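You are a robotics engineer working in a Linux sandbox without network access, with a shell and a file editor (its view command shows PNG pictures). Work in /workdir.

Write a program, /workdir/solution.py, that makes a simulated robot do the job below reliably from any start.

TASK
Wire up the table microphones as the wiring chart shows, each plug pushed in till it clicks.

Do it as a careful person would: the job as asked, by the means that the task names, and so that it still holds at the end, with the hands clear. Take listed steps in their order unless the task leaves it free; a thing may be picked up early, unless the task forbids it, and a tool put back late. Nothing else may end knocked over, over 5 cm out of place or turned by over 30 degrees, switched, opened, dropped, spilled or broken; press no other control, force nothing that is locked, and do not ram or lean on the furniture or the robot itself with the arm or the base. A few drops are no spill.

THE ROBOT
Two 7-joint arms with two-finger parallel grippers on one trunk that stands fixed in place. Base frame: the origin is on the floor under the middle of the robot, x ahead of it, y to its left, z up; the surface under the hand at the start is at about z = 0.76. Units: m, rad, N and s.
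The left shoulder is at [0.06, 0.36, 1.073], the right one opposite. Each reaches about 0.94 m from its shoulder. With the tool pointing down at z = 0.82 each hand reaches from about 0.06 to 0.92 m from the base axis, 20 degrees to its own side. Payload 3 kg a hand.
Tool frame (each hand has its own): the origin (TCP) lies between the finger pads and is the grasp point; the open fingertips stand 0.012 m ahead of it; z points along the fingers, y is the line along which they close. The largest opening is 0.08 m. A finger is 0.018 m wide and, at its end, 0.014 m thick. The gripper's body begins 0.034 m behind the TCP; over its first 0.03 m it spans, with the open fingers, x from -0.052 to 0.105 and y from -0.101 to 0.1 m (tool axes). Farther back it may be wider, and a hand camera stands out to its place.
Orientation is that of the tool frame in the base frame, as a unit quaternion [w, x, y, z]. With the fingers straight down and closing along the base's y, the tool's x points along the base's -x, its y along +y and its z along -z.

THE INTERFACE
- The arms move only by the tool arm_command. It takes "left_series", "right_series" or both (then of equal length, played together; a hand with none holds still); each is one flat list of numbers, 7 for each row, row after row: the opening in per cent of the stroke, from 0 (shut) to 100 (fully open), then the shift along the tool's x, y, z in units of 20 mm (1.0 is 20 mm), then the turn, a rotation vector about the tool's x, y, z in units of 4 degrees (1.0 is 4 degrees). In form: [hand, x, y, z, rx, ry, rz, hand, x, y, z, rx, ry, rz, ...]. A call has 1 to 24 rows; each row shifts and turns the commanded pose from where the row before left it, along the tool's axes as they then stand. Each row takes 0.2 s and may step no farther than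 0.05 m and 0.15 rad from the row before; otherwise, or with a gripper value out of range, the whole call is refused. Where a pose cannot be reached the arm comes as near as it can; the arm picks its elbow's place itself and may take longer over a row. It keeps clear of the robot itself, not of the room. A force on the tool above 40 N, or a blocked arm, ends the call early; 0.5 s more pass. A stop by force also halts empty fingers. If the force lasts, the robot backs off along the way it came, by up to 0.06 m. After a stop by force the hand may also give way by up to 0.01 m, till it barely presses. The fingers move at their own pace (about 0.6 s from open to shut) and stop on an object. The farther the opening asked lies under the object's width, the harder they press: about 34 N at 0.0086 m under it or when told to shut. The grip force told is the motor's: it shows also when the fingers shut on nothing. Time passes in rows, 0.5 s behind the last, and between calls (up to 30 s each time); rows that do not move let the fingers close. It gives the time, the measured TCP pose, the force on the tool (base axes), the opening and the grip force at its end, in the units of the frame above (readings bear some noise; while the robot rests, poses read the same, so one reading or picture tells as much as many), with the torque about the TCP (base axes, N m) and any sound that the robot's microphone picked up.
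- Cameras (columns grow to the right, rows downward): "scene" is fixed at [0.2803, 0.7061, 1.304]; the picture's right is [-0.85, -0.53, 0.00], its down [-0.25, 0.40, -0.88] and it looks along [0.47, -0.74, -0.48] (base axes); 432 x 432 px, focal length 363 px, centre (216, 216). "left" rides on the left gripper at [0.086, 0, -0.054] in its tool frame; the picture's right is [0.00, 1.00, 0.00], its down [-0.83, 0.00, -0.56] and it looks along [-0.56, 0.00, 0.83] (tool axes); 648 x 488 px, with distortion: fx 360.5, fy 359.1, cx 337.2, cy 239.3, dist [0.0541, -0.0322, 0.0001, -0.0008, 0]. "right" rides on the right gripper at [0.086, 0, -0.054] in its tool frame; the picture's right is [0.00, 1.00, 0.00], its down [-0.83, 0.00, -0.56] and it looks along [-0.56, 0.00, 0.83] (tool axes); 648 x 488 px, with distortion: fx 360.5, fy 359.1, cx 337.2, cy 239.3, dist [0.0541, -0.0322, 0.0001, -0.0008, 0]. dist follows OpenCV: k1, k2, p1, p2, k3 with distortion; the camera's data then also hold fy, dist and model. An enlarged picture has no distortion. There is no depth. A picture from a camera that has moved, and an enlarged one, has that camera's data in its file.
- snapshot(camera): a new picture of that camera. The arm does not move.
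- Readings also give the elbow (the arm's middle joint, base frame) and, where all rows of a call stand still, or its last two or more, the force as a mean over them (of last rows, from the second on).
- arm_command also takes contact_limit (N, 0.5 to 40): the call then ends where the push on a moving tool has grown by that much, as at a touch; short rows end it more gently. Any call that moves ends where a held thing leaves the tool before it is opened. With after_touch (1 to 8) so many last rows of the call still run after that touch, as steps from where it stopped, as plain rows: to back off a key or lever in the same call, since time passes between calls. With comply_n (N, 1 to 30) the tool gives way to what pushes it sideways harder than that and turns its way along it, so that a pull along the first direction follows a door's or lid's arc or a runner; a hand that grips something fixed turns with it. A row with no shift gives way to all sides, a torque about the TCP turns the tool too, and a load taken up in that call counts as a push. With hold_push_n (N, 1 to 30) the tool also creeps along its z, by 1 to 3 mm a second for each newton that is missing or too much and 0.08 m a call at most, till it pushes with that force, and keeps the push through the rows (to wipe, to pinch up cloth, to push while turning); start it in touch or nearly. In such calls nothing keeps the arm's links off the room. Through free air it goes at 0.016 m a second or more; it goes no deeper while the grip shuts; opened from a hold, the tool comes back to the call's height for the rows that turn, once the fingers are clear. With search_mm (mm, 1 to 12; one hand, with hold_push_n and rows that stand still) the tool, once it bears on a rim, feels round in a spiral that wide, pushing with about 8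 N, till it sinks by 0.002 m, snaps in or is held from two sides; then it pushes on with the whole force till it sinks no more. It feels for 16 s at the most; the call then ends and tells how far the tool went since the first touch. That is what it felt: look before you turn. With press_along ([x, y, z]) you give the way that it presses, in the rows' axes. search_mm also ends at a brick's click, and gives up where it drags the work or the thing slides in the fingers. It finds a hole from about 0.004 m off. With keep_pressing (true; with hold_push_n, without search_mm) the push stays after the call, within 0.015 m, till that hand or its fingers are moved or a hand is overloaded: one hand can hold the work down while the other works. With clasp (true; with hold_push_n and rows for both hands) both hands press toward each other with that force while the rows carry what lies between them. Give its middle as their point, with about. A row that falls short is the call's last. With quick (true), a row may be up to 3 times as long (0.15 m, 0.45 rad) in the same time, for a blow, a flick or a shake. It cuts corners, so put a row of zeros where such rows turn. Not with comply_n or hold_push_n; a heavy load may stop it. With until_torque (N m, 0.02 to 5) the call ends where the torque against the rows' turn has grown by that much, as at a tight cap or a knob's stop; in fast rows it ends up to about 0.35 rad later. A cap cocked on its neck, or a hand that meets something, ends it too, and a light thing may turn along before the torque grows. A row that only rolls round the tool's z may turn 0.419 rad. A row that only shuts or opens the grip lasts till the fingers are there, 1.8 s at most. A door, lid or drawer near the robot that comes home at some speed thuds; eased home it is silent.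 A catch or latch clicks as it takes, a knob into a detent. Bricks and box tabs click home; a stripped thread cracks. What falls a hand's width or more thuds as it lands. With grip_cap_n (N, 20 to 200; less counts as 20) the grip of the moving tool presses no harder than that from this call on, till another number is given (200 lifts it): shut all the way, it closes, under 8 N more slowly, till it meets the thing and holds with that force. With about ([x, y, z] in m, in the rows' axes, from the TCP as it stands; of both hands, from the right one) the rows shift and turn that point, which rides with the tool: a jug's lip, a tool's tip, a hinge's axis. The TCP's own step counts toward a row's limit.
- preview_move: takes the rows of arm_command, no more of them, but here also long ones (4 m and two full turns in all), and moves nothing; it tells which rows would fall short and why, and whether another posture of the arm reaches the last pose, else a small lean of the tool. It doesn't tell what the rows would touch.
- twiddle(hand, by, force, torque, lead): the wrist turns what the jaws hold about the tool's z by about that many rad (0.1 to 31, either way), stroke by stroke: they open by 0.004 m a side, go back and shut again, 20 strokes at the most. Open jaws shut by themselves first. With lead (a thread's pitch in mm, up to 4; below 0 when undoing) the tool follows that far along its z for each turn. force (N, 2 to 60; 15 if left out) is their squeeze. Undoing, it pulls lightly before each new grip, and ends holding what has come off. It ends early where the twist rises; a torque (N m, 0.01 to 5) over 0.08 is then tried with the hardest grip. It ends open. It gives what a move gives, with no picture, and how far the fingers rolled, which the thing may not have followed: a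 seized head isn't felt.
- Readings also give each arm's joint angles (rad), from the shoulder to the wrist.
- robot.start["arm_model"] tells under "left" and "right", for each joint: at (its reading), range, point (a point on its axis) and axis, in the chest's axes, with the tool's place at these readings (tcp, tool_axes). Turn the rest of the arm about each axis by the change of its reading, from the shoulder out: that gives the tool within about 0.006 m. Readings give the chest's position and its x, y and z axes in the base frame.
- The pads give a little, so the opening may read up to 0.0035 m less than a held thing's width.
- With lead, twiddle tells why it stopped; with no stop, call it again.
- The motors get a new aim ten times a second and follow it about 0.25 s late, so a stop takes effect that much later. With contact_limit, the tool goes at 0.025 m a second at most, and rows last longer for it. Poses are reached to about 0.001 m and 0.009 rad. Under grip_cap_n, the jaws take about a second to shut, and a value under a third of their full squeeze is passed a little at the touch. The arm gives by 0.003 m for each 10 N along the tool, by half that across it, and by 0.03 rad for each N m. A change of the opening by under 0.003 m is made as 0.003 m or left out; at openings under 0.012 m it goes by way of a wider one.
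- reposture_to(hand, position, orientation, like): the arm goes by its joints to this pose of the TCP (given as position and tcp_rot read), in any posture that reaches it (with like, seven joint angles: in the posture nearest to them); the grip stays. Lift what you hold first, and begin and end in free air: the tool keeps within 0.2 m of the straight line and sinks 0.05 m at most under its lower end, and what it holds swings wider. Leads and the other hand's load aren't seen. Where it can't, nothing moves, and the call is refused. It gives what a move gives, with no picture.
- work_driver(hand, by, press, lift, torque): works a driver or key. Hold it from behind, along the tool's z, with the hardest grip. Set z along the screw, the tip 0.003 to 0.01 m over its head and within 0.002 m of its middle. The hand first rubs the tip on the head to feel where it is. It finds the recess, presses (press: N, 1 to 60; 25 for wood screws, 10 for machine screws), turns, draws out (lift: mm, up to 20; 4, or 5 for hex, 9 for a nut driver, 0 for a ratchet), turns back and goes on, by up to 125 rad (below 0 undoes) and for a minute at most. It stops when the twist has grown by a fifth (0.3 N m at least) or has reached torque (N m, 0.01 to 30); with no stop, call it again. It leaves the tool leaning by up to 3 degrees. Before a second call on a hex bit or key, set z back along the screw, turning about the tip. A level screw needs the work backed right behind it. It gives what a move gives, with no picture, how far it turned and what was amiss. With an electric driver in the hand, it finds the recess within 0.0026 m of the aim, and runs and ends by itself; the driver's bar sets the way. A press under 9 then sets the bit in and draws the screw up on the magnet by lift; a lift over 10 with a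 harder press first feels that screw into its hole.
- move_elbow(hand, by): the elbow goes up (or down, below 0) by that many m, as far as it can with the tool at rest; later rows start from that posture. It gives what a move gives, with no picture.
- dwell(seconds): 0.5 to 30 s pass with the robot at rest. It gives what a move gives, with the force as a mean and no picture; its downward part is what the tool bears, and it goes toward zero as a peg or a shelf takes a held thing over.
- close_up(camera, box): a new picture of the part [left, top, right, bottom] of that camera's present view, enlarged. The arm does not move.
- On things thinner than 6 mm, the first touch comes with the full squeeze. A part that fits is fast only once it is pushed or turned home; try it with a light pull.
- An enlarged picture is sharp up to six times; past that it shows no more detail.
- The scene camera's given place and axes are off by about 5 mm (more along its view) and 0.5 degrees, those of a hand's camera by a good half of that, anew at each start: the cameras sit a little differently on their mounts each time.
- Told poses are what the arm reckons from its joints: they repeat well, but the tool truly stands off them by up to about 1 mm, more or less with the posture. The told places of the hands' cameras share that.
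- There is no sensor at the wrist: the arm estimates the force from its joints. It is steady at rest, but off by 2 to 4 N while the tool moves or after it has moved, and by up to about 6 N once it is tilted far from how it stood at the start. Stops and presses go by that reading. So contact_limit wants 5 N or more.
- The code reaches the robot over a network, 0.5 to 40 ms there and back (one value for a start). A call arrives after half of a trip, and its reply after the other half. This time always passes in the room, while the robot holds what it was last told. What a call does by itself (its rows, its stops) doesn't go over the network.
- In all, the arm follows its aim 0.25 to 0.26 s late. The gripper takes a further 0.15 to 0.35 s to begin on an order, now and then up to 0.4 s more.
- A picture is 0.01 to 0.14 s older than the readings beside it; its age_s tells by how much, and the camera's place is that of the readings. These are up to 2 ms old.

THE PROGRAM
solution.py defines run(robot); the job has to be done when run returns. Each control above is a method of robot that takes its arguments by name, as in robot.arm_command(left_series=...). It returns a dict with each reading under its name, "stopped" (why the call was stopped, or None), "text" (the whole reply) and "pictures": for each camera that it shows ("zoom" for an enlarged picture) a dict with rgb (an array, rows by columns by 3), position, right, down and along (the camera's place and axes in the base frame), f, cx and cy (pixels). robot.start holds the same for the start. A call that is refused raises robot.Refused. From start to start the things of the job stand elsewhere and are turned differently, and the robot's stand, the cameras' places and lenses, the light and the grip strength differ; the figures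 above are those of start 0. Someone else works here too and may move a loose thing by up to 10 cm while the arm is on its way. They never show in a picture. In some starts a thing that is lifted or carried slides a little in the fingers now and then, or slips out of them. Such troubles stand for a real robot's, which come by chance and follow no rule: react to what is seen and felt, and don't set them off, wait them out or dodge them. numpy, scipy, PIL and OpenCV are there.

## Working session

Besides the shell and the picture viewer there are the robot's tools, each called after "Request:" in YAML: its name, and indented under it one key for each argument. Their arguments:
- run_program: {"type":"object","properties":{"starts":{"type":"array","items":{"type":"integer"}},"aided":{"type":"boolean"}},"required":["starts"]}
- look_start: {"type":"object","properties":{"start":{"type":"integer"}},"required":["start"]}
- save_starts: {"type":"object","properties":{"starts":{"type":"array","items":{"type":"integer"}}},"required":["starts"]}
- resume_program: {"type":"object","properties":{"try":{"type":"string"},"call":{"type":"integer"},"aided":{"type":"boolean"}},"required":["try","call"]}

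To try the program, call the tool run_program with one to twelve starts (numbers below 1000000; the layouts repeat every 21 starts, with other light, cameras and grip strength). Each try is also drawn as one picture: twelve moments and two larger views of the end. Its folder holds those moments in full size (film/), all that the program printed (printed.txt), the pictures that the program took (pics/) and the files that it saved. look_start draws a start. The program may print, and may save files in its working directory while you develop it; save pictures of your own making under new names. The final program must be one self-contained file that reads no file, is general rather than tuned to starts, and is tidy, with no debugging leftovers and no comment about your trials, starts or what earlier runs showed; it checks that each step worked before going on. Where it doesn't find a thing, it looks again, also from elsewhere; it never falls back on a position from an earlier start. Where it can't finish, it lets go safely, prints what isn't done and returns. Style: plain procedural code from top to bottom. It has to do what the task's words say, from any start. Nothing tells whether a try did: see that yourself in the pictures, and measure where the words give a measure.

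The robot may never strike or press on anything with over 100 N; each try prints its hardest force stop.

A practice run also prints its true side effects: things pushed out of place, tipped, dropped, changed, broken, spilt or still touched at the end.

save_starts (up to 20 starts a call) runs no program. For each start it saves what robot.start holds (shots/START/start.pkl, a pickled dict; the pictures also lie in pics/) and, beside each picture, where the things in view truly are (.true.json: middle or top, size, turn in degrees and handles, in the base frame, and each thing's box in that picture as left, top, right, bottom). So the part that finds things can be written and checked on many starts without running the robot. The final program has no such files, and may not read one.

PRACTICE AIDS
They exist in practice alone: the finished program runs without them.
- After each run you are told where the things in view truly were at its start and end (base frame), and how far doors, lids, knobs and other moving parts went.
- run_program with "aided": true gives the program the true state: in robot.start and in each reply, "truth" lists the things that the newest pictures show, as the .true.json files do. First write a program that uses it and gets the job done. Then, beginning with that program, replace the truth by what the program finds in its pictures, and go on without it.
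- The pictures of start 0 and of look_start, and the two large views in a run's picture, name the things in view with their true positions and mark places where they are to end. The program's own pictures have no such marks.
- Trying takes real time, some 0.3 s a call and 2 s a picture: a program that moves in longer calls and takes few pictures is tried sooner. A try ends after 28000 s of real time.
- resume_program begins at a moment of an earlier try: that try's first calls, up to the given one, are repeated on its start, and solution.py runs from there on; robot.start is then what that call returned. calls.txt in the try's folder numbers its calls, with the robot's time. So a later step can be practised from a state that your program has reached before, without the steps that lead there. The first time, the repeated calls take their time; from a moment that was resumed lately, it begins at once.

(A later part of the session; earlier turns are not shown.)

View /workdir/v/a.png

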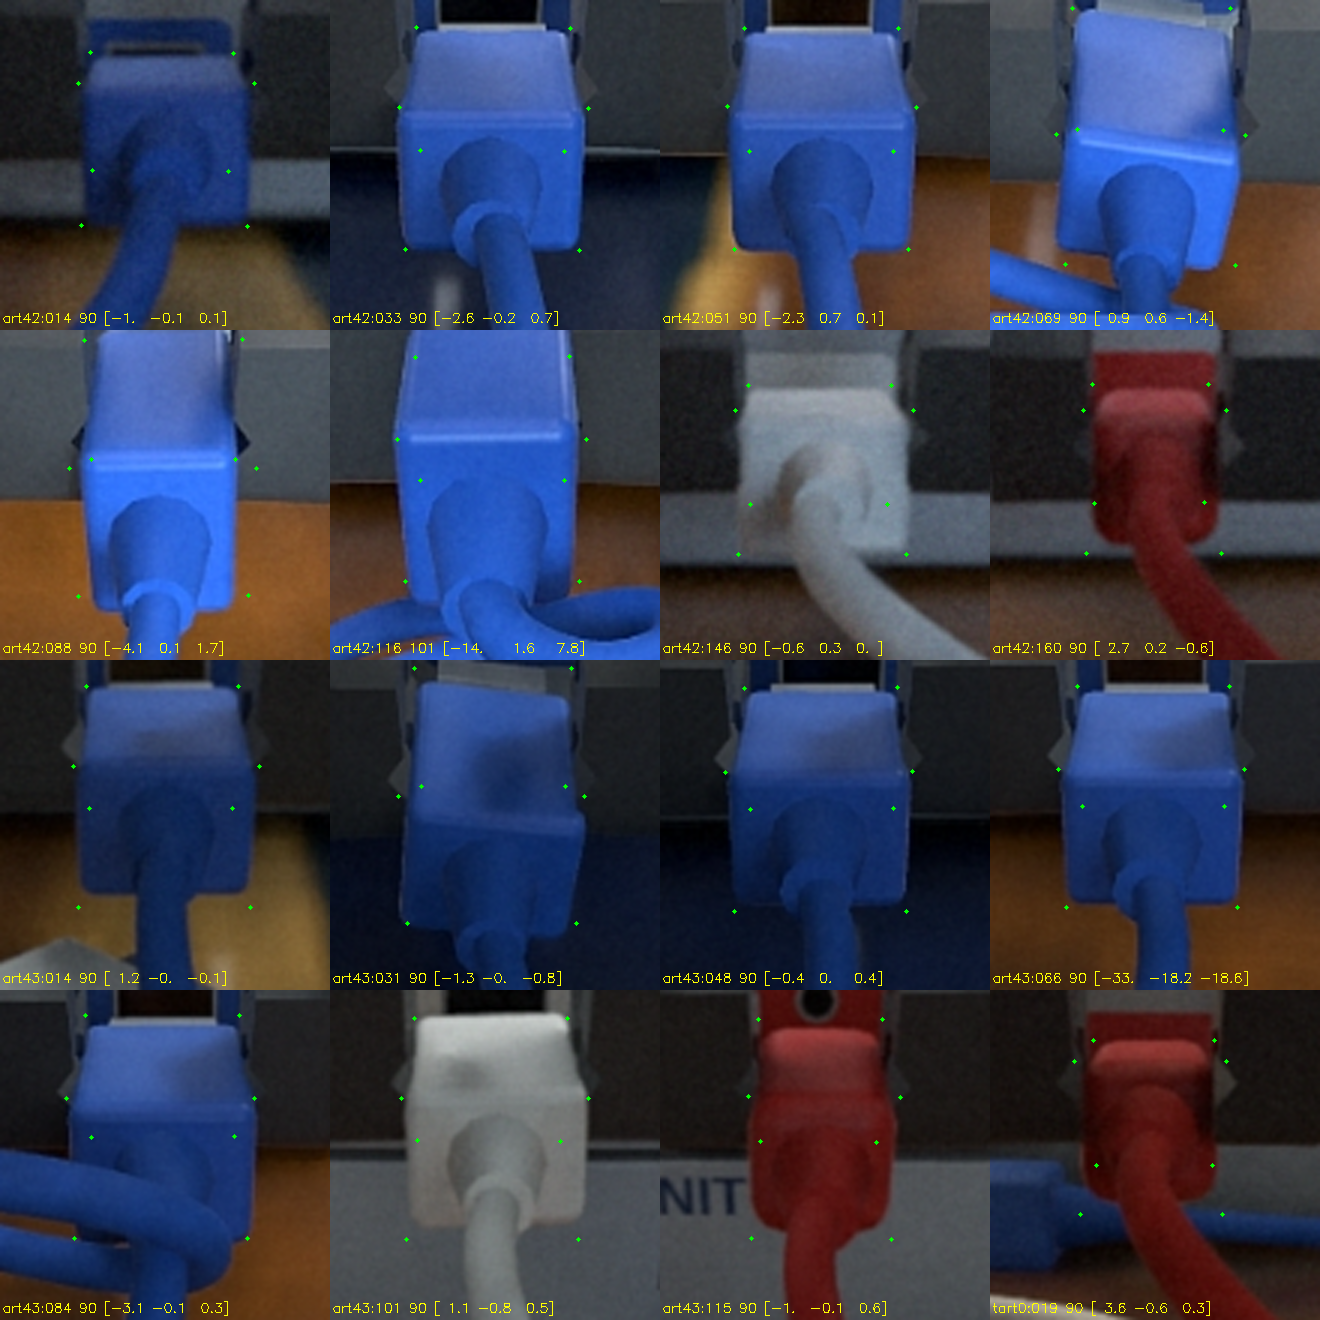

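```bash
cd /workdir && wc -l src/*.py dev/*.py && cat dev/mk.sh
```

```text
   148 src/a_base.py
   103 src/b_camera.py
   142 src/c_units.py
   210 src/d_leads.py
   110 src/e_moves.py
   308 src/f_plug.py
   232 src/g_plan.py
     8 dev/charts.py
    30 dev/data.py
    38 dev/dbg.py
    22 dev/e1.py
    23 dev/e2.py
    17 dev/e3.py
    34 dev/e4.py
    15 dev/e4lib.py
    16 dev/e5.py
     9 dev/e6.py
     8 dev/e7.py
    17 dev/e8.py
    35 dev/f1.py
    51 dev/f2.py
    12 dev/f3.py
    21 dev/g1.py
    44 dev/g2.py
    31 dev/g3.py
    38 dev/lg.py
    59 dev/lib0.py
    12 dev/lib1.py
    18 dev/maps.py
    12 dev/mont.py
    22 dev/off.py
    21 dev/ortho.py
    26 dev/p1.py
    43 dev/p10.py
     9 dev/p11.py
    16 dev/p12.py
    14 dev/p2.py
    48 dev/p3.py
    16 dev/p4.py
    21 dev/p5.py
    30 dev/p6.py
    26 dev/p7.py
    93 dev/p8.py
    27 dev/p9.py
    19 dev/q1.py
    57 dev/q2.py
    11 dev/sh.py
    18 dev/t_along.py
    30 dev/t_draw.py
    23 dev/t_face.py
    18 dev/t_false.py
    13 dev/t_held.py
    11 dev/t_hover.py
    17 dev/t_leads.py
    14 dev/t_lev.py
    15 dev/t_ortho.py
    27 dev/t_plan.py
    25 dev/t_room.py
    12 dev/t_side.py
    18 dev/t_u2.py
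    23 dev/t_units.py
    14 dev/t_wide.py
    13 dev/t_zoomheld.py
  2613 total
#!/bin/bash
cd /workdir; cat src/*.py dev/dbg.py "$@" > solution.py; python3 -m py_compile solution.py
```

```bash
cd /workdir && cat src/a_base.py src/b_camera.py
```

```text
"""Wires up the table microphones.

Headings are in degrees about the vertical (0 is straight ahead).  A hand's tilt is how far its
fingers lean toward its heading; its camera is on the side that it leans away from.
"""
import cv2
import numpy as np
from scipy import ndimage
from scipy.optimize import least_squares
from scipy.spatial.transform import Rotation

TABLE_Z, TABLE_EDGE_X = 0.760, 0.545
UP = np.array([0.0, 0.0, 1.0])
SIDE = {'left': 1, 'right': -1}
SHOULDER = {'left': np.array([0.06, 0.36, 1.073]), 'right': np.array([0.06, -0.36, 1.073])}

state = {}


# ---------------------------------------------------------------- geometry

def ahead(heading):
    a = np.radians(heading)
    return np.array([np.cos(a), np.sin(a), 0.0])


def leftward(heading):
    return ahead(heading + 90)


def wrap(angle):
    return (angle + 180) % 360 - 180


def heading_of(vector):
    return np.degrees(np.arctan2(vector[1], vector[0]))


def at_height(point, z):
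    return np.array([point[0], point[1], z])


def tool_axes(heading, tilt, roll=0.0):
    return Rotation.from_euler('ZXY', [heading, roll, 180 - tilt], degrees=True).as_matrix()


def level_axes(heading):
    return np.column_stack([ahead(heading), leftward(heading), UP])


# ---------------------------------------------------------------- the arms

def call(name, **arguments):
    reply = getattr(state['robot'], name)(**arguments)
    state['now'] = {**state['now'], **reply}
    state['clicked'] |= any(line.startswith('heard') and 'snap' in line for line in reply['text'].split('\n'))
    return reply


def tool_pose(hand):
    w, x, y, z = state['now'][hand + '_tcp_rot']
    return np.array(state['now'][hand + '_position'], float), Rotation.from_quat([x, y, z, w]).as_matrix()


def wrist_middle(hand, point):
    return heading_of(point - SHOULDER[hand]) - 44 * SIDE[hand]


def wrist_heading(hand, point, heading):
    """The heading, give or take whole turns, that lies nearest the middle of the wrist's range."""
    return wrist_middle(hand, point) + wrap(heading - wrist_middle(hand, point))


def reaches(hand, point, heading, tilt, roll=0.0):
    pointing = tool_axes(heading, tilt, roll)[:, 2]
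    wrist = point - 0.207 * pointing - SHOULDER[hand]
    stretch = np.hypot(wrist @ pointing, np.linalg.norm(np.cross(wrist, pointing)) - 0.088)
    return stretch < 0.695 and abs(wrap(heading - wrist_middle(hand, point))) < 158


def stance(hand):
    """Place, heading, tilt and roll of a hand."""
    point, axes = tool_pose(hand)
    heading = heading_of(axes[:, 1]) - 90
    heading = state['heading'][hand] + wrap(heading - state['heading'][hand])
    tilt = np.arctan2(axes[:, 2] @ ahead(heading), -axes[:, 0] @ ahead(heading))
    return point, heading, np.degrees(tilt), np.degrees(np.arcsin(axes[2, 1]))


def row_between(opening, begin, end):
    axes = tool_axes(*begin[1:])
    turn = Rotation.from_matrix(axes.T @ tool_axes(*end[1:])).as_rotvec(degrees=True)
    return [min(opening / 0.0008, 100), *(axes.T @ (end[0] - begin[0]) / 0.02), *(turn / 4)]


def between(begin, end, share):
    return tuple(a + (b - a) * share for a, b in zip(begin, end))


def play(hand, rows, **options):
    for first in range(0, len(rows), 22):
        series = [float(value) for row in rows[first:first + 22] for value in row]
        reply = call('arm_command', **{hand + '_series': series}, **options)
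        state['heading'][hand] = stance(hand)[1]
        if reply['stopped']:
            dbg('   stopped', hand, reply['stopped'][:150], stance(hand))
            break
    return reply


def go(hand, stances, step=0.045, **options):
    """Moves a hand through stances; where one has no roll, the fingertips are level."""
    way = [stance(hand)]
    for end in stances:
        begin, end = way[-1], (*end, 0.0)[:4]
        turn = np.linalg.norm(np.subtract(end[1:], begin[1:]))
        count = max(1, int(np.ceil(max(np.linalg.norm(end[0] - begin[0]) / step, turn / 7.5))))
        way += [between(begin, end, (k + 1) / count) for k in range(count)]
    return play(hand, [row_between(state['opening'][hand], *ends) for ends in zip(way, way[1:])], **options)


def shift(hand, by, step=0.02, **options):
    point, *angles = stance(hand)
    return go(hand, [(point + by, *angles)], step, **options)


def settle(hand, point, *angles):
    """Corrects the hand till it stands as asked; tells whether it came near."""
    for _ in range(3):
        if np.linalg.norm(stance(hand)[0] - point) > 0.0004:
            go(hand, [(point, *angles)], 0.015)
    return np.linalg.norm(stance(hand)[0] - point) < 0.002


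def set_fingers(hand, opening):
    state['opening'][hand] = min(opening, 0.08)
    return play(hand, [[state['opening'][hand] / 0.0008, 0, 0, 0, 0, 0, 0]])


def force_on(hand):
    return np.array(state['now'][hand + '_force'], float)


def start(robot):
    state.update(robot=robot, now=dict(robot.start), heading={hand: 0.0 for hand in SIDE}, working=None,
                 opening={hand: 0.08 for hand in SIDE}, mount={hand: CAMERA_MOUNT for hand in SIDE},
                 wired=[], unlatched=[], failed=[], tipped=np.zeros(3), clicked=False)
    state['first view'] = {hand: make_view(hand, robot.start['pictures'][hand]) for hand in SIDE}


# ---------------------------------------------------------------- the hand cameras

CAMERA_MOUNT = np.array([0.086, 0.0, -0.054])
PAD_REAR_X, PAD_FRONT_X, PAD_TIP_Z, PAD_TOP_Z, PAD_DEPTH = 0.0112, -0.0055, 0.0086, -0.0073, 0.0081


def make_view(hand, picture):
    point, axes = tool_pose(hand)
    return {'rgb': picture['rgb'].astype(np.float32), 'tool': (point, axes),
            'origin': point + axes @ state['mount'][hand],
            'axes': np.array([picture['right'], picture['down'], picture['along']], float),
            'focal': np.array([picture['f'], picture.get('fy', picture['f'])]),
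            'centre': np.array([picture['cx'], picture['cy']]) - 0.5,
            'dist': np.array(picture.get('dist', np.zeros(5)), float),
            'opening': state['now'][hand + '_opening'], 'hand': hand}


def look(hand):
    return make_view(hand, call('snapshot', camera=hand)['pictures'][hand])


def project(view, points):
    """Pixels of points; those behind the camera or far to its side land outside the picture."""
    local = (points - view['origin']) @ view['axes'].T
    depth = np.maximum(local[..., 2], 1e-4)
    x, y = np.clip(local[..., 0] / depth, -1.3, 1.3), np.clip(local[..., 1] / depth, -1.0, 1.0)
    k1, k2, p1, p2, k3 = view['dist']
    r2 = np.minimum(x * x + y * y, 1.6)
    gain = 1 + r2 * (k1 + r2 * (k2 + r2 * k3))
    bent = np.stack([x * gain + 2 * p1 * x * y + p2 * (r2 + 2 * x * x),
                     y * gain + 2 * p2 * x * y + p1 * (r2 + 2 * y * y)], -1)
    return view['centre'] + view['focal'] * bent


def sample(image, pixels):
    flat = np.asarray(pixels, np.float32).reshape(-1, 2)
    padded = np.vstack([flat, np.zeros((-len(flat) % 512, 2), np.float32)]).reshape(-1, 512, 2)
    values = cv2.remap(image, padded, None, cv2.INTER_LINEAR, borderMode=cv2.BORDER_REPLICATE)
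    return values.reshape((-1,) + image.shape[2:])[:len(flat)].reshape(pixels.shape[:-1] + image.shape[2:])


def blur(image, sigma):
    return cv2.GaussianBlur(np.asarray(image, np.float32), (0, 0), sigma)


def clear_of_fingers(view):
    """1 where the picture shows the room, 0 on its rim and on the hand's own fingers."""
    point, axes = view['tool']
    free = np.zeros(view['rgb'].shape[:2], np.uint8)
    free[2:-2, 2:-2] = 1
    for side in (-1, 1):
        corners = np.array([[x, side * (view['opening'] / 2 + y), z] for x in (-0.011, 0.013)
                            for y, z in ((-0.002, 0.011), (0.016, 0.011), (-0.002, -0.012), (0.03, -0.04), (0.02, -0.01))])
        cv2.fillConvexPoly(free, cv2.convexHull(project(view, point + corners @ axes.T).astype(np.int32)), 0)
    return free.astype(np.float32)


def mount_seen_in(view):
    """Where the camera sits on the hand, from the edges of the finger pads in its picture."""
    point, axes = view['tool']
    half = view['opening'] / 2
    ends = np.array([edge for s in (-1, 1) for edge in (
        [(PAD_REAR_X, s * (half + PAD_DEPTH), PAD_TOP_Z + 0.002), (PAD_REAR_X - 0.001, s * (half + PAD_DEPTH), PAD_TIP_Z - 0.002)],
        [(PAD_REAR_X - 0.001, s * (half + 0.002), PAD_TIP_Z), (PAD_REAR_X - 0.001, s * (half + 0.007), PAD_TIP_Z)],
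        [(PAD_FRONT_X, s * (half + 0.001), PAD_TOP_Z), (PAD_FRONT_X, s * (half + 0.005), PAD_TOP_Z)])])
    share = np.linspace(0, 1, 8)[None, :, None]
    edges = point + (ends[:, :1] * (1 - share) + ends[:, 1:] * share) @ axes.T
    pixels = project(view, edges)
    run = pixels[:, -1] - pixels[:, 0]
    normal = np.stack([-run[:, 1], run[:, 0]], 1) / np.linalg.norm(run, axis=1)[:, None]
    pads = project(view, point + np.repeat([[0, -half - 0.004, 0.002], [0, half + 0.004, 0.002]], 3, 0) @ axes.T)
    normal *= np.sign(((pixels.mean(1) - pads) * normal).sum(1))[:, None]

    image = blur(view['rgb'], 1.0)
    steps = np.arange(-0.0105, 0.0106, 0.00075)
    offsets = np.stack(np.meshgrid(steps, steps, steps), -1).reshape(-1, 3)
    tried = project(view, edges - offsets[:, None, None])
    levels = np.log(image + 8)
    step = sample(levels, tried + 2.5 * normal[:, None]) - sample(levels, tried - 2.5 * normal[:, None])
    contrast = np.minimum(np.linalg.norm(step, axis=-1), 1.0)
    contrast[:, [0, 3]] = 2 * np.clip(step[:, [0, 3]].mean(-1), 0, 1)
    offset = offsets[np.argmax(contrast.mean((1, 2)) - 0.002 * ((offsets / 0.003) ** 2).sum(1))]

    for span in (5.0, 3.5):
        pixels = project(view, edges - offset)
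        across = np.arange(-span, span + 0.01, 0.25)
        profile = sample(image, pixels[:, None] + across[:, None, None] * normal[:, None, None]).mean(2)
        slope = np.linalg.norm(profile[:, 8:] - profile[:, :-8], axis=-1) + 1e-3
        crest = np.maximum(slope - 0.7 * slope.max(1, keepdims=True), 0)
        found = pixels.mean(1) + normal * ((crest * across[4:-4]).sum(1) / crest.sum(1))[:, None]
        weight = np.minimum(slope.max(1) / 15, 1)
        offset = least_squares(lambda x: ((project(view, edges - x).mean(1) - found) * normal).sum(1) * weight,
                               offset, x_scale=1e-3, loss='soft_l1', f_scale=0.7).x
    return axes.T @ (view['origin'] + offset - point)


def calibrate(hand, views):
    """Sets the camera's place on the hand from these pictures, and corrects them too."""
    state['mount'][hand] = np.median([mount_seen_in(view) for view in views], axis=0)
    for view in views:
        view['origin'] = view['tool'][0] + view['tool'][1] @ state['mount'][hand]
```

```bash
cd /workdir && cat src/f_plug.py
```

```text
# ---------------------------------------------------------------- handling a plug

# A grip: the hand's tilt and roll, how far behind the body's middle it takes a plug, how far
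# the fingertips stay over the table, and how much it is disliked.
UPRIGHT_GRIPS = [(20, 0, 0.005, 0.0055, 0.0), (10, 0, 0.004, 0.0055, 0.4)]
LOW_GRIPS = [(30, 0, 0.011, 0.004, 0.6), (30, 0, 0.015, 0.002, 1.2)]
# These reach nearer to a seat, but leave the plug askew in the fingers: they only serve to move it.
ROLLED_GRIPS = [(10, 10, 0.004, 0.006, 1.0), (10, -10, 0.004, 0.006, 1.0)]
# Where a plug is tried at its socket: how far left of and above the place that was seen.
TRIES = [(0, 0), (0, -0.001), (0, 0.001), (0.001, 0), (-0.001, 0), (0, -0.0023), (0, 0.0023)]
FINGERTIP_EDGE = np.array([-0.009, 0.0, 0.012])
# In a squeeze: how far beside the plug's axis the fingers are, and how far the seat's top is over the lower one.
SQUEEZE_ASIDE, SQUEEZE_RISE = 0.0138, TABLE_Z + SEAT_SIZE[2] - LOW_Z - 0.001


def grip_stance(plug, grip):
    tilt, roll, back, lift, _ = grip
    rise = lift + 0.012 * np.cos(np.radians(tilt)) + 0.009 * np.sin(np.radians(tilt)) - BODY_HEIGHT / 2
    return plug['place'] + tool_axes(plug['heading'], 0, roll) @ [back, 0, -rise], plug['heading'], tilt, roll


def holding_stance(held, plug):
    """Where the hand stands when the plug that it holds lies like this one."""
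    point = plug['place'] - tool_axes(plug['heading'], held['tilt']) @ held['middle']
    return point, wrist_heading(held['hand'], point, plug['heading']), held['tilt'], 0.0


def still_holds(held):
    return state['now'][held['hand'] + '_opening'] > held['width'] - 0.003


def let_go(hand, colour):
    set_fingers(hand, BODY_WIDTH[colour] + 0.012)
    shift(hand, 0.04 * UP)


def roll_over(hand, plug):
    """Tips a plug that stands on its narrow side between the fingers over to where there is more room."""
    def taken(way):
        return map_at('cords', plug['place'] + np.outer([0.015, 0.02, 0.025], way)).max() + 0.7 * (way @ state['tipped'])

    way = state['tipped'] = min(leftward(plug['heading']), -leftward(plug['heading']), key=taken)
    set_fingers(hand, BODY_HEIGHT + 0.010)
    point, *angles = stance(hand)
    go(hand, [(point + 0.004 * way + 0.003 * UP, *angles), (point + 0.020 * way + 0.012 * UP, *angles)], 0.002)


def pick_up(hand, plug, grip):
    """Takes a plug off the table; gives how it sits in the hand, or None."""
    colour = plug['colour']
    state['opening'][hand] = BODY_WIDTH[colour] + 0.012
    point, *angles = grip_stance(plug, grip)
    travel(hand, point + 0.05 * UP, *angles)
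    view = look(hand)
    dbg_keep(view, 'hover')
    seen = fit_plug(view, plug, (0.011, 0.011, 0, 14, 0))
    dbg('  hover', hand, colour, 'fit', seen['fit'], 1000 * (seen['place'] - plug['place'])[:2], seen['heading'] - plug['heading'])
    point, heading, *angles = grip_stance(seen, grip)
    angles = wrist_heading(hand, point, heading), *angles
    if seen['fit'] > 0.27 and hand_room(point, *angles) > 0:
        go(hand, [(point + 0.02 * UP, *angles)], 0.02)
        touched = go(hand, [(point, *angles)], 0.005, contact_limit=9)['stopped']
        if touched: dbg('  landed', 1000 * (stance(hand)[0] - point)[2])
        if stance(hand)[0][2] < point[2] + 0.002 and settle(hand, point, *angles):
            set_fingers(hand, 0.0)
            point, axes = tool_pose(hand)
            held = {'hand': hand, 'colour': colour, 'middle': (seen['place'] - point) @ axes * [1, 0, 1],
                    'tilt': stance(hand)[2], 'width': state['now'][hand + '_opening']}
            dbg('  gripped', held['width'], 1000 * held['middle'], stance(hand), force_on(hand))
            if -0.0024 < held['width'] - BODY_WIDTH[colour] < 0.0015:
                shift(hand, (CARRY_Z - point[2]) * UP)
                DBG['held'] = held
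                if still_holds(held):
                    return held
            elif abs(held['width'] - BODY_HEIGHT) < 0.002:
                dbg('  ROLL OVER')
                roll_over(hand, seen)
        let_go(hand, colour)
    state['failed'].append((plug['place'], grip))
    return None


def carry(held, plug):
    """Takes the held plug to this place, round or over whatever is between; tells whether it arrived."""
    hand = held['hand']
    here, there = stance(hand), holding_stance(held, plug)
    ways = []
    for level, back in ((CARRY_Z, 0), (CARRY_Z, 0.02), (CARRY_Z, 0.05), (0.87, 0), (TRAVEL_Z, 0)):
        lifted = (at_height(here[0], max(level, here[0][2])), *here[1:])
        over = (at_height(there[0], max(level, there[0][2])), *there[1:])
        turned = [((lifted[0] + over[0]) / 2 - [back, 0, 0], *there[1:])] if back else []
        ways.append([here, lifted, *turned, over, there])
    need = min(0.008, hand_room(*here) - 0.001, hand_room(*there) - 0.001)
    way = next((way for way in ways if way_room(way) >= need), ways[-1])
    dbg('  carry way', [w is way for w in ways].index(True), way_room(way))
    return not go(hand, way[1:], 0.025)['stopped'] and still_holds(held)


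def lay_down(held):
    """Lowers the held plug onto the table where it is, or nearer to the robot where there is no room, and lets go."""
    hand = held['hand']
    point, *angles = stance(hand)
    low = at_height(point, PLUG_Z + 0.0005 - (tool_axes(*angles) @ held['middle'])[2])
    while hand_room(low, *angles) < 0.003:
        low[0] -= 0.01
    if still_holds(held):
        go(hand, [(at_height(low, point[2]), *angles), (at_height(low, min(point[2], low[2] + 0.02)), *angles)], 0.02)
        go(hand, [(low, *angles)], 0.005, contact_limit=8)
    let_go(hand, held['colour'])


def depth_in(held, socket):
    """How far the held plug's tip is past a socket's mouth."""
    point, axes = tool_pose(held['hand'])
    touching = plug_in(socket, TIP_LENGTH[held['colour']])
    return (point + axes @ held['middle'] - touching['place']) @ ahead(touching['heading'])


def ease_off(hand, inward):
    """Takes the push off a hand, whose arm has given under it."""
    shift(hand, 0.0002 * min(force_on(hand) @ inward, 0) * inward)


def start_plug(held, socket):
    """Feels the held plug's tip into a socket; tells whether it went in.  If not, it is laid down in front."""
    hand, length, axes = held['hand'], TIP_LENGTH[held['colour']], level_axes(unit_of(socket)['heading'])
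    inward, rim = axes[:, 0], -0.0025 if socket in STACK_SOCKETS else -0.0005
    state['clicked'] = False
    if carry(held, plug_in(socket, length + 0.025)):
        dbg_look(hand, 'before')
        for left, up in TRIES:
            before = plug_in(socket, length + 0.004)
            before['place'] += axes @ [0, left, up]
            if not (still_holds(held) and settle(hand, *holding_stance(held, before))):
                break
            shift(hand, (0.004 + length) * inward, 0.001, contact_limit=7)
            depth = depth_in(held, socket)
            dbg('   touch', 1000 * depth, 1000 * left, 1000 * up, np.round(force_on(hand) @ axes, 1), state['clicked'])
            if state['clicked'] or depth > rim + 0.0022:
                unit_of(socket)['place'] = unit_of(socket)['place'] + left * axes[:, 1]
                return True
            rim = max(rim, depth)
            shift(hand, -(depth + 0.005) * inward, 0.003)
        shift(hand, -0.03 * inward, 0.005)
    dbg('  LAY DOWN')
    lay_down(held)
    return False


def push_on(hand, inward, free_way, loaded_way):
    """Pushes till a click, or as far as allowed without and with a load; tells whether it met anything."""
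    begin, unloaded = stance(hand)[0], force_on(hand) @ inward
    # A tilted hand gives way upward under a push, which would cock the plug in its socket.
    rise = 0.000075 * np.sin(np.radians(2 * stance(hand)[2]))
    push, allowed_for, met, limit = 0.0, 0.0, False, free_way
    if DBG.get('force_tap'): loaded_way = 0.0
    for _ in range(16):
        gone = (stance(hand)[0] - begin) @ inward
        if push > 8 and not met:
            met, limit = True, gone + loaded_way
        if state['clicked'] or push > 26 or gone >= limit:
            break
        stopped = shift(hand, 0.002 * inward - rise * (push - allowed_for) * UP, 0.002)['stopped']
        allowed_for, push = push, unloaded - force_on(hand) @ inward
        dbg('     push', 1000 * (stance(hand)[0] - begin) @ inward, push, state['clicked'])
        if stopped:
            break
    ease_off(hand, inward)
    return met or state['clicked']


def tap(hand, inward):
    """Draws the fingers back a little and brings them forward briskly, then back again."""
    shift(hand, -0.012 * inward, 0.004)
    point, *angles = stance(hand)
    way = [(point + reach * inward, *angles) for reach in (0, 0.049, 0.002, 0.008)]
    play(hand, [row_between(state['opening'][hand], *ends) for ends in zip(way, way[1:])])


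def push_home(held, socket):
    """Pushes a started plug home in the stack; tells whether it is in the socket.

    Where it doesn't click, the fingers let go, so that it can set itself straight, and push on its shoulders.
    Where the stack slides away from that, they give it a tap, which the stack's own mass stands against.
    """
    hand, unit = held['hand'], unit_of(socket)
    inward = ahead(unit['heading'])
    push_on(hand, inward, TIP_LENGTH[held['colour']] + 0.004 - depth_in(held, socket), 0.0065)
    if not state['clicked']:
        point, axes = tool_pose(hand)
        back = at_height(point + axes @ held['middle'], unit['sockets'][socket][2]) - BODY_LENGTH / 2 * inward
        angles = stance(hand)[1], 20, 0
        touching = back - tool_axes(*angles) @ FINGERTIP_EDGE
        set_fingers(hand, held['width'] + 0.007)
        go(hand, [(touching - 0.006 * inward, *angles)], 0.005)
        settle(hand, touching - 0.006 * inward, *angles)
        set_fingers(hand, BOOT_WIDTH + 0.001)
        dbg('  SHOULDERS'); dbg_look(hand, 'shoulders')
        met = push_on(hand, inward, 0.014, 0.0065)
        for _ in range(4):
            shoved = np.linalg.norm(unit['place'] - unit['first place']) + 0.7 * (stance(hand)[0] - touching) @ inward
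            if met and not state['clicked'] and shoved < 0.032:
                tap(hand, inward)
                dbg('  TAP', 1000 * shoved, state['clicked'])
                met = push_on(hand, inward, 0.018, 0.0)
    let_go(hand, held['colour'])
    return state['clicked'] or not measure_socket(hand, socket)


def leave_started(held, socket):
    """Puts a started plug deep enough into a seat to stay there, and lets go."""
    inward = ahead(unit_of(socket)['heading'])
    for _ in range(3):
        if depth_in(held, socket) < 0.0055:
            shift(held['hand'], 0.003 * inward, 0.001)
            dbg('   deeper', 1000 * depth_in(held, socket), np.round(force_on(held['hand']) @ inward, 1))
    ease_off(held['hand'], inward)
    let_go(held['hand'], held['colour'])


def squeeze_stance(plug, aside, step):
    """A hand set across a seat's face, and its opening, after so many steps of a squeeze.

    One fingertip is beside the plug's boot, the other on the seat's top.
    """
    axes = level_axes(plug['heading'])
    low = plug['place'] + axes @ [-0.0175 + 0.0022 * step, aside, 0.001]
    high = plug['place'] + axes @ [0.0565 - 0.0016 * step, aside, 0.001 + SQUEEZE_RISE]
    angles = plug['heading'] + 90, 0, -np.degrees(np.arcsin(SQUEEZE_RISE / np.linalg.norm(high - low)))
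    return ((low + high) / 2 - 0.012 * tool_axes(*angles)[:, 2], *angles), np.linalg.norm(high - low)


def see_started(hand, plug, side):
    """Looks at a plug that stands in a seat; gives it as if it stood straight and how far its tail is left of that, or None."""
    axes = level_axes(plug['heading'])
    there, state['opening'][hand] = squeeze_stance(plug, side * SQUEEZE_ASIDE, 0)
    travel(hand, there[0] + 0.045 * UP, *there[1:])
    view = look(hand)
    dbg_keep(view, 'side')
    seen = fit_plug(view, plug, (0.012, 0.007, 0, 11, 0))
    along, left, _ = (seen['place'] - plug['place']) @ axes
    lean = np.sin(np.radians(seen['heading'] - plug['heading']))
    mouth = left + (BODY_LENGTH / 2 + 0.005) * lean
    dbg('  side', hand, 'fit', seen['fit'], 1000 * along, 1000 * mouth, seen['heading'] - plug['heading'])
    if seen['fit'] < 0.25:
        return None
    return {**plug, 'place': plug['place'] + axes @ [along, mouth - np.clip(mouth, -0.0012, 0.0012), 0]}, -(BODY_LENGTH + 0.005) * lean


def squeeze(hand, plug, side, tail, press):
    """Draws a started plug in with one finger, while the other bears on the seat's top with this force."""
    aside = side * (SQUEEZE_ASIDE + min(side * tail, 0))
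    wide, _ = squeeze_stance(plug, side * (SQUEEZE_ASIDE + 0.003 + max(1.6 * side * tail, 0)), 0)
    there, _ = squeeze_stance(plug, aside, 0)
    go(hand, [(wide[0] + 0.03 * UP, *wide[1:]), (wide[0] + 0.003 * UP, *wide[1:])], 0.012)
    settle(hand, there[0] + 0.003 * UP, *there[1:])
    unloaded = force_on(hand)[2]
    shift(hand, -0.007 * UP, 0.003)
    for _ in range(5):
        missing = press - (force_on(hand)[2] - unloaded)
        if missing < 1.5:
            break
        shift(hand, -min(missing / 1800, 0.004) * UP, 0.003)
    for step in range(1, 11):
        later, opening = squeeze_stance(plug, aside, step)
        stopped = play(hand, [row_between(opening, there, later), row_between(opening, later, later)])['stopped']
        there = later
        point, axes = tool_pose(hand)
        fingertip = point + axes @ [0, state['now'][hand + '_opening'] / 2, 0.012]
        dbg('    ', step, np.round(1000 * (fingertip - plug['place']) @ level_axes(plug['heading']), 1), np.round(force_on(hand) @ level_axes(plug['heading']), 1), state['now'][hand + '_grasp_force'], 'SNAP' if state['clicked'] else '')
        if state['clicked'] or stopped or (fingertip - plug['place']) @ ahead(plug['heading']) > -0.002:
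            break
    set_fingers(hand, state['now'][hand + '_opening'] + 0.006)
    shift(hand, 0.05 * UP)


def squeeze_home(socket):
    """Squeezes a started plug home in a seat, which would slide away from a plain push.

    Tells whether a plug is seen in the socket.
    """
    plug, inner = plug_in(socket, 0.006), -np.sign(unit_of(socket)['sockets'][socket][1])
    there, _ = squeeze_stance(plug, inner * SQUEEZE_ASIDE, 0)
    hand = min(SIDE, key=lambda hand: (not reaches(hand, *there), hand != state['working']))
    for press in (11, 14, 17, 17):
        if state['clicked']:
            break
        seen = see_started(hand, plug, inner)
        if not seen:
            return False
        plug, tail = seen
        # The finger goes on the side that the plug leans to, and so sets it straight.
        outer, _ = squeeze_stance(plug, -inner * (SQUEEZE_ASIDE + 0.008), 0)
        side = -inner if inner * tail < -0.001 and hand_room(outer[0] + 0.01 * UP, *outer[1:]) > 0.003 else inner
        dbg('   squeeze', 'inner' if side == inner else 'OUTER', 1000 * tail * side)
        squeeze(hand, plug, side, tail, press)
    return True


def rake(hand, begin, end):
    state['failed'].append((begin, None))
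    state['opening'][hand] = 0.0
    travel(hand, begin + 0.02 * UP, 0, 20)
    if not shift(hand, -0.02 * UP, 0.004, contact_limit=9)['stopped']:
        shift(hand, end - begin, 0.005, contact_limit=9)
    shift(hand, 0.04 * UP)
```

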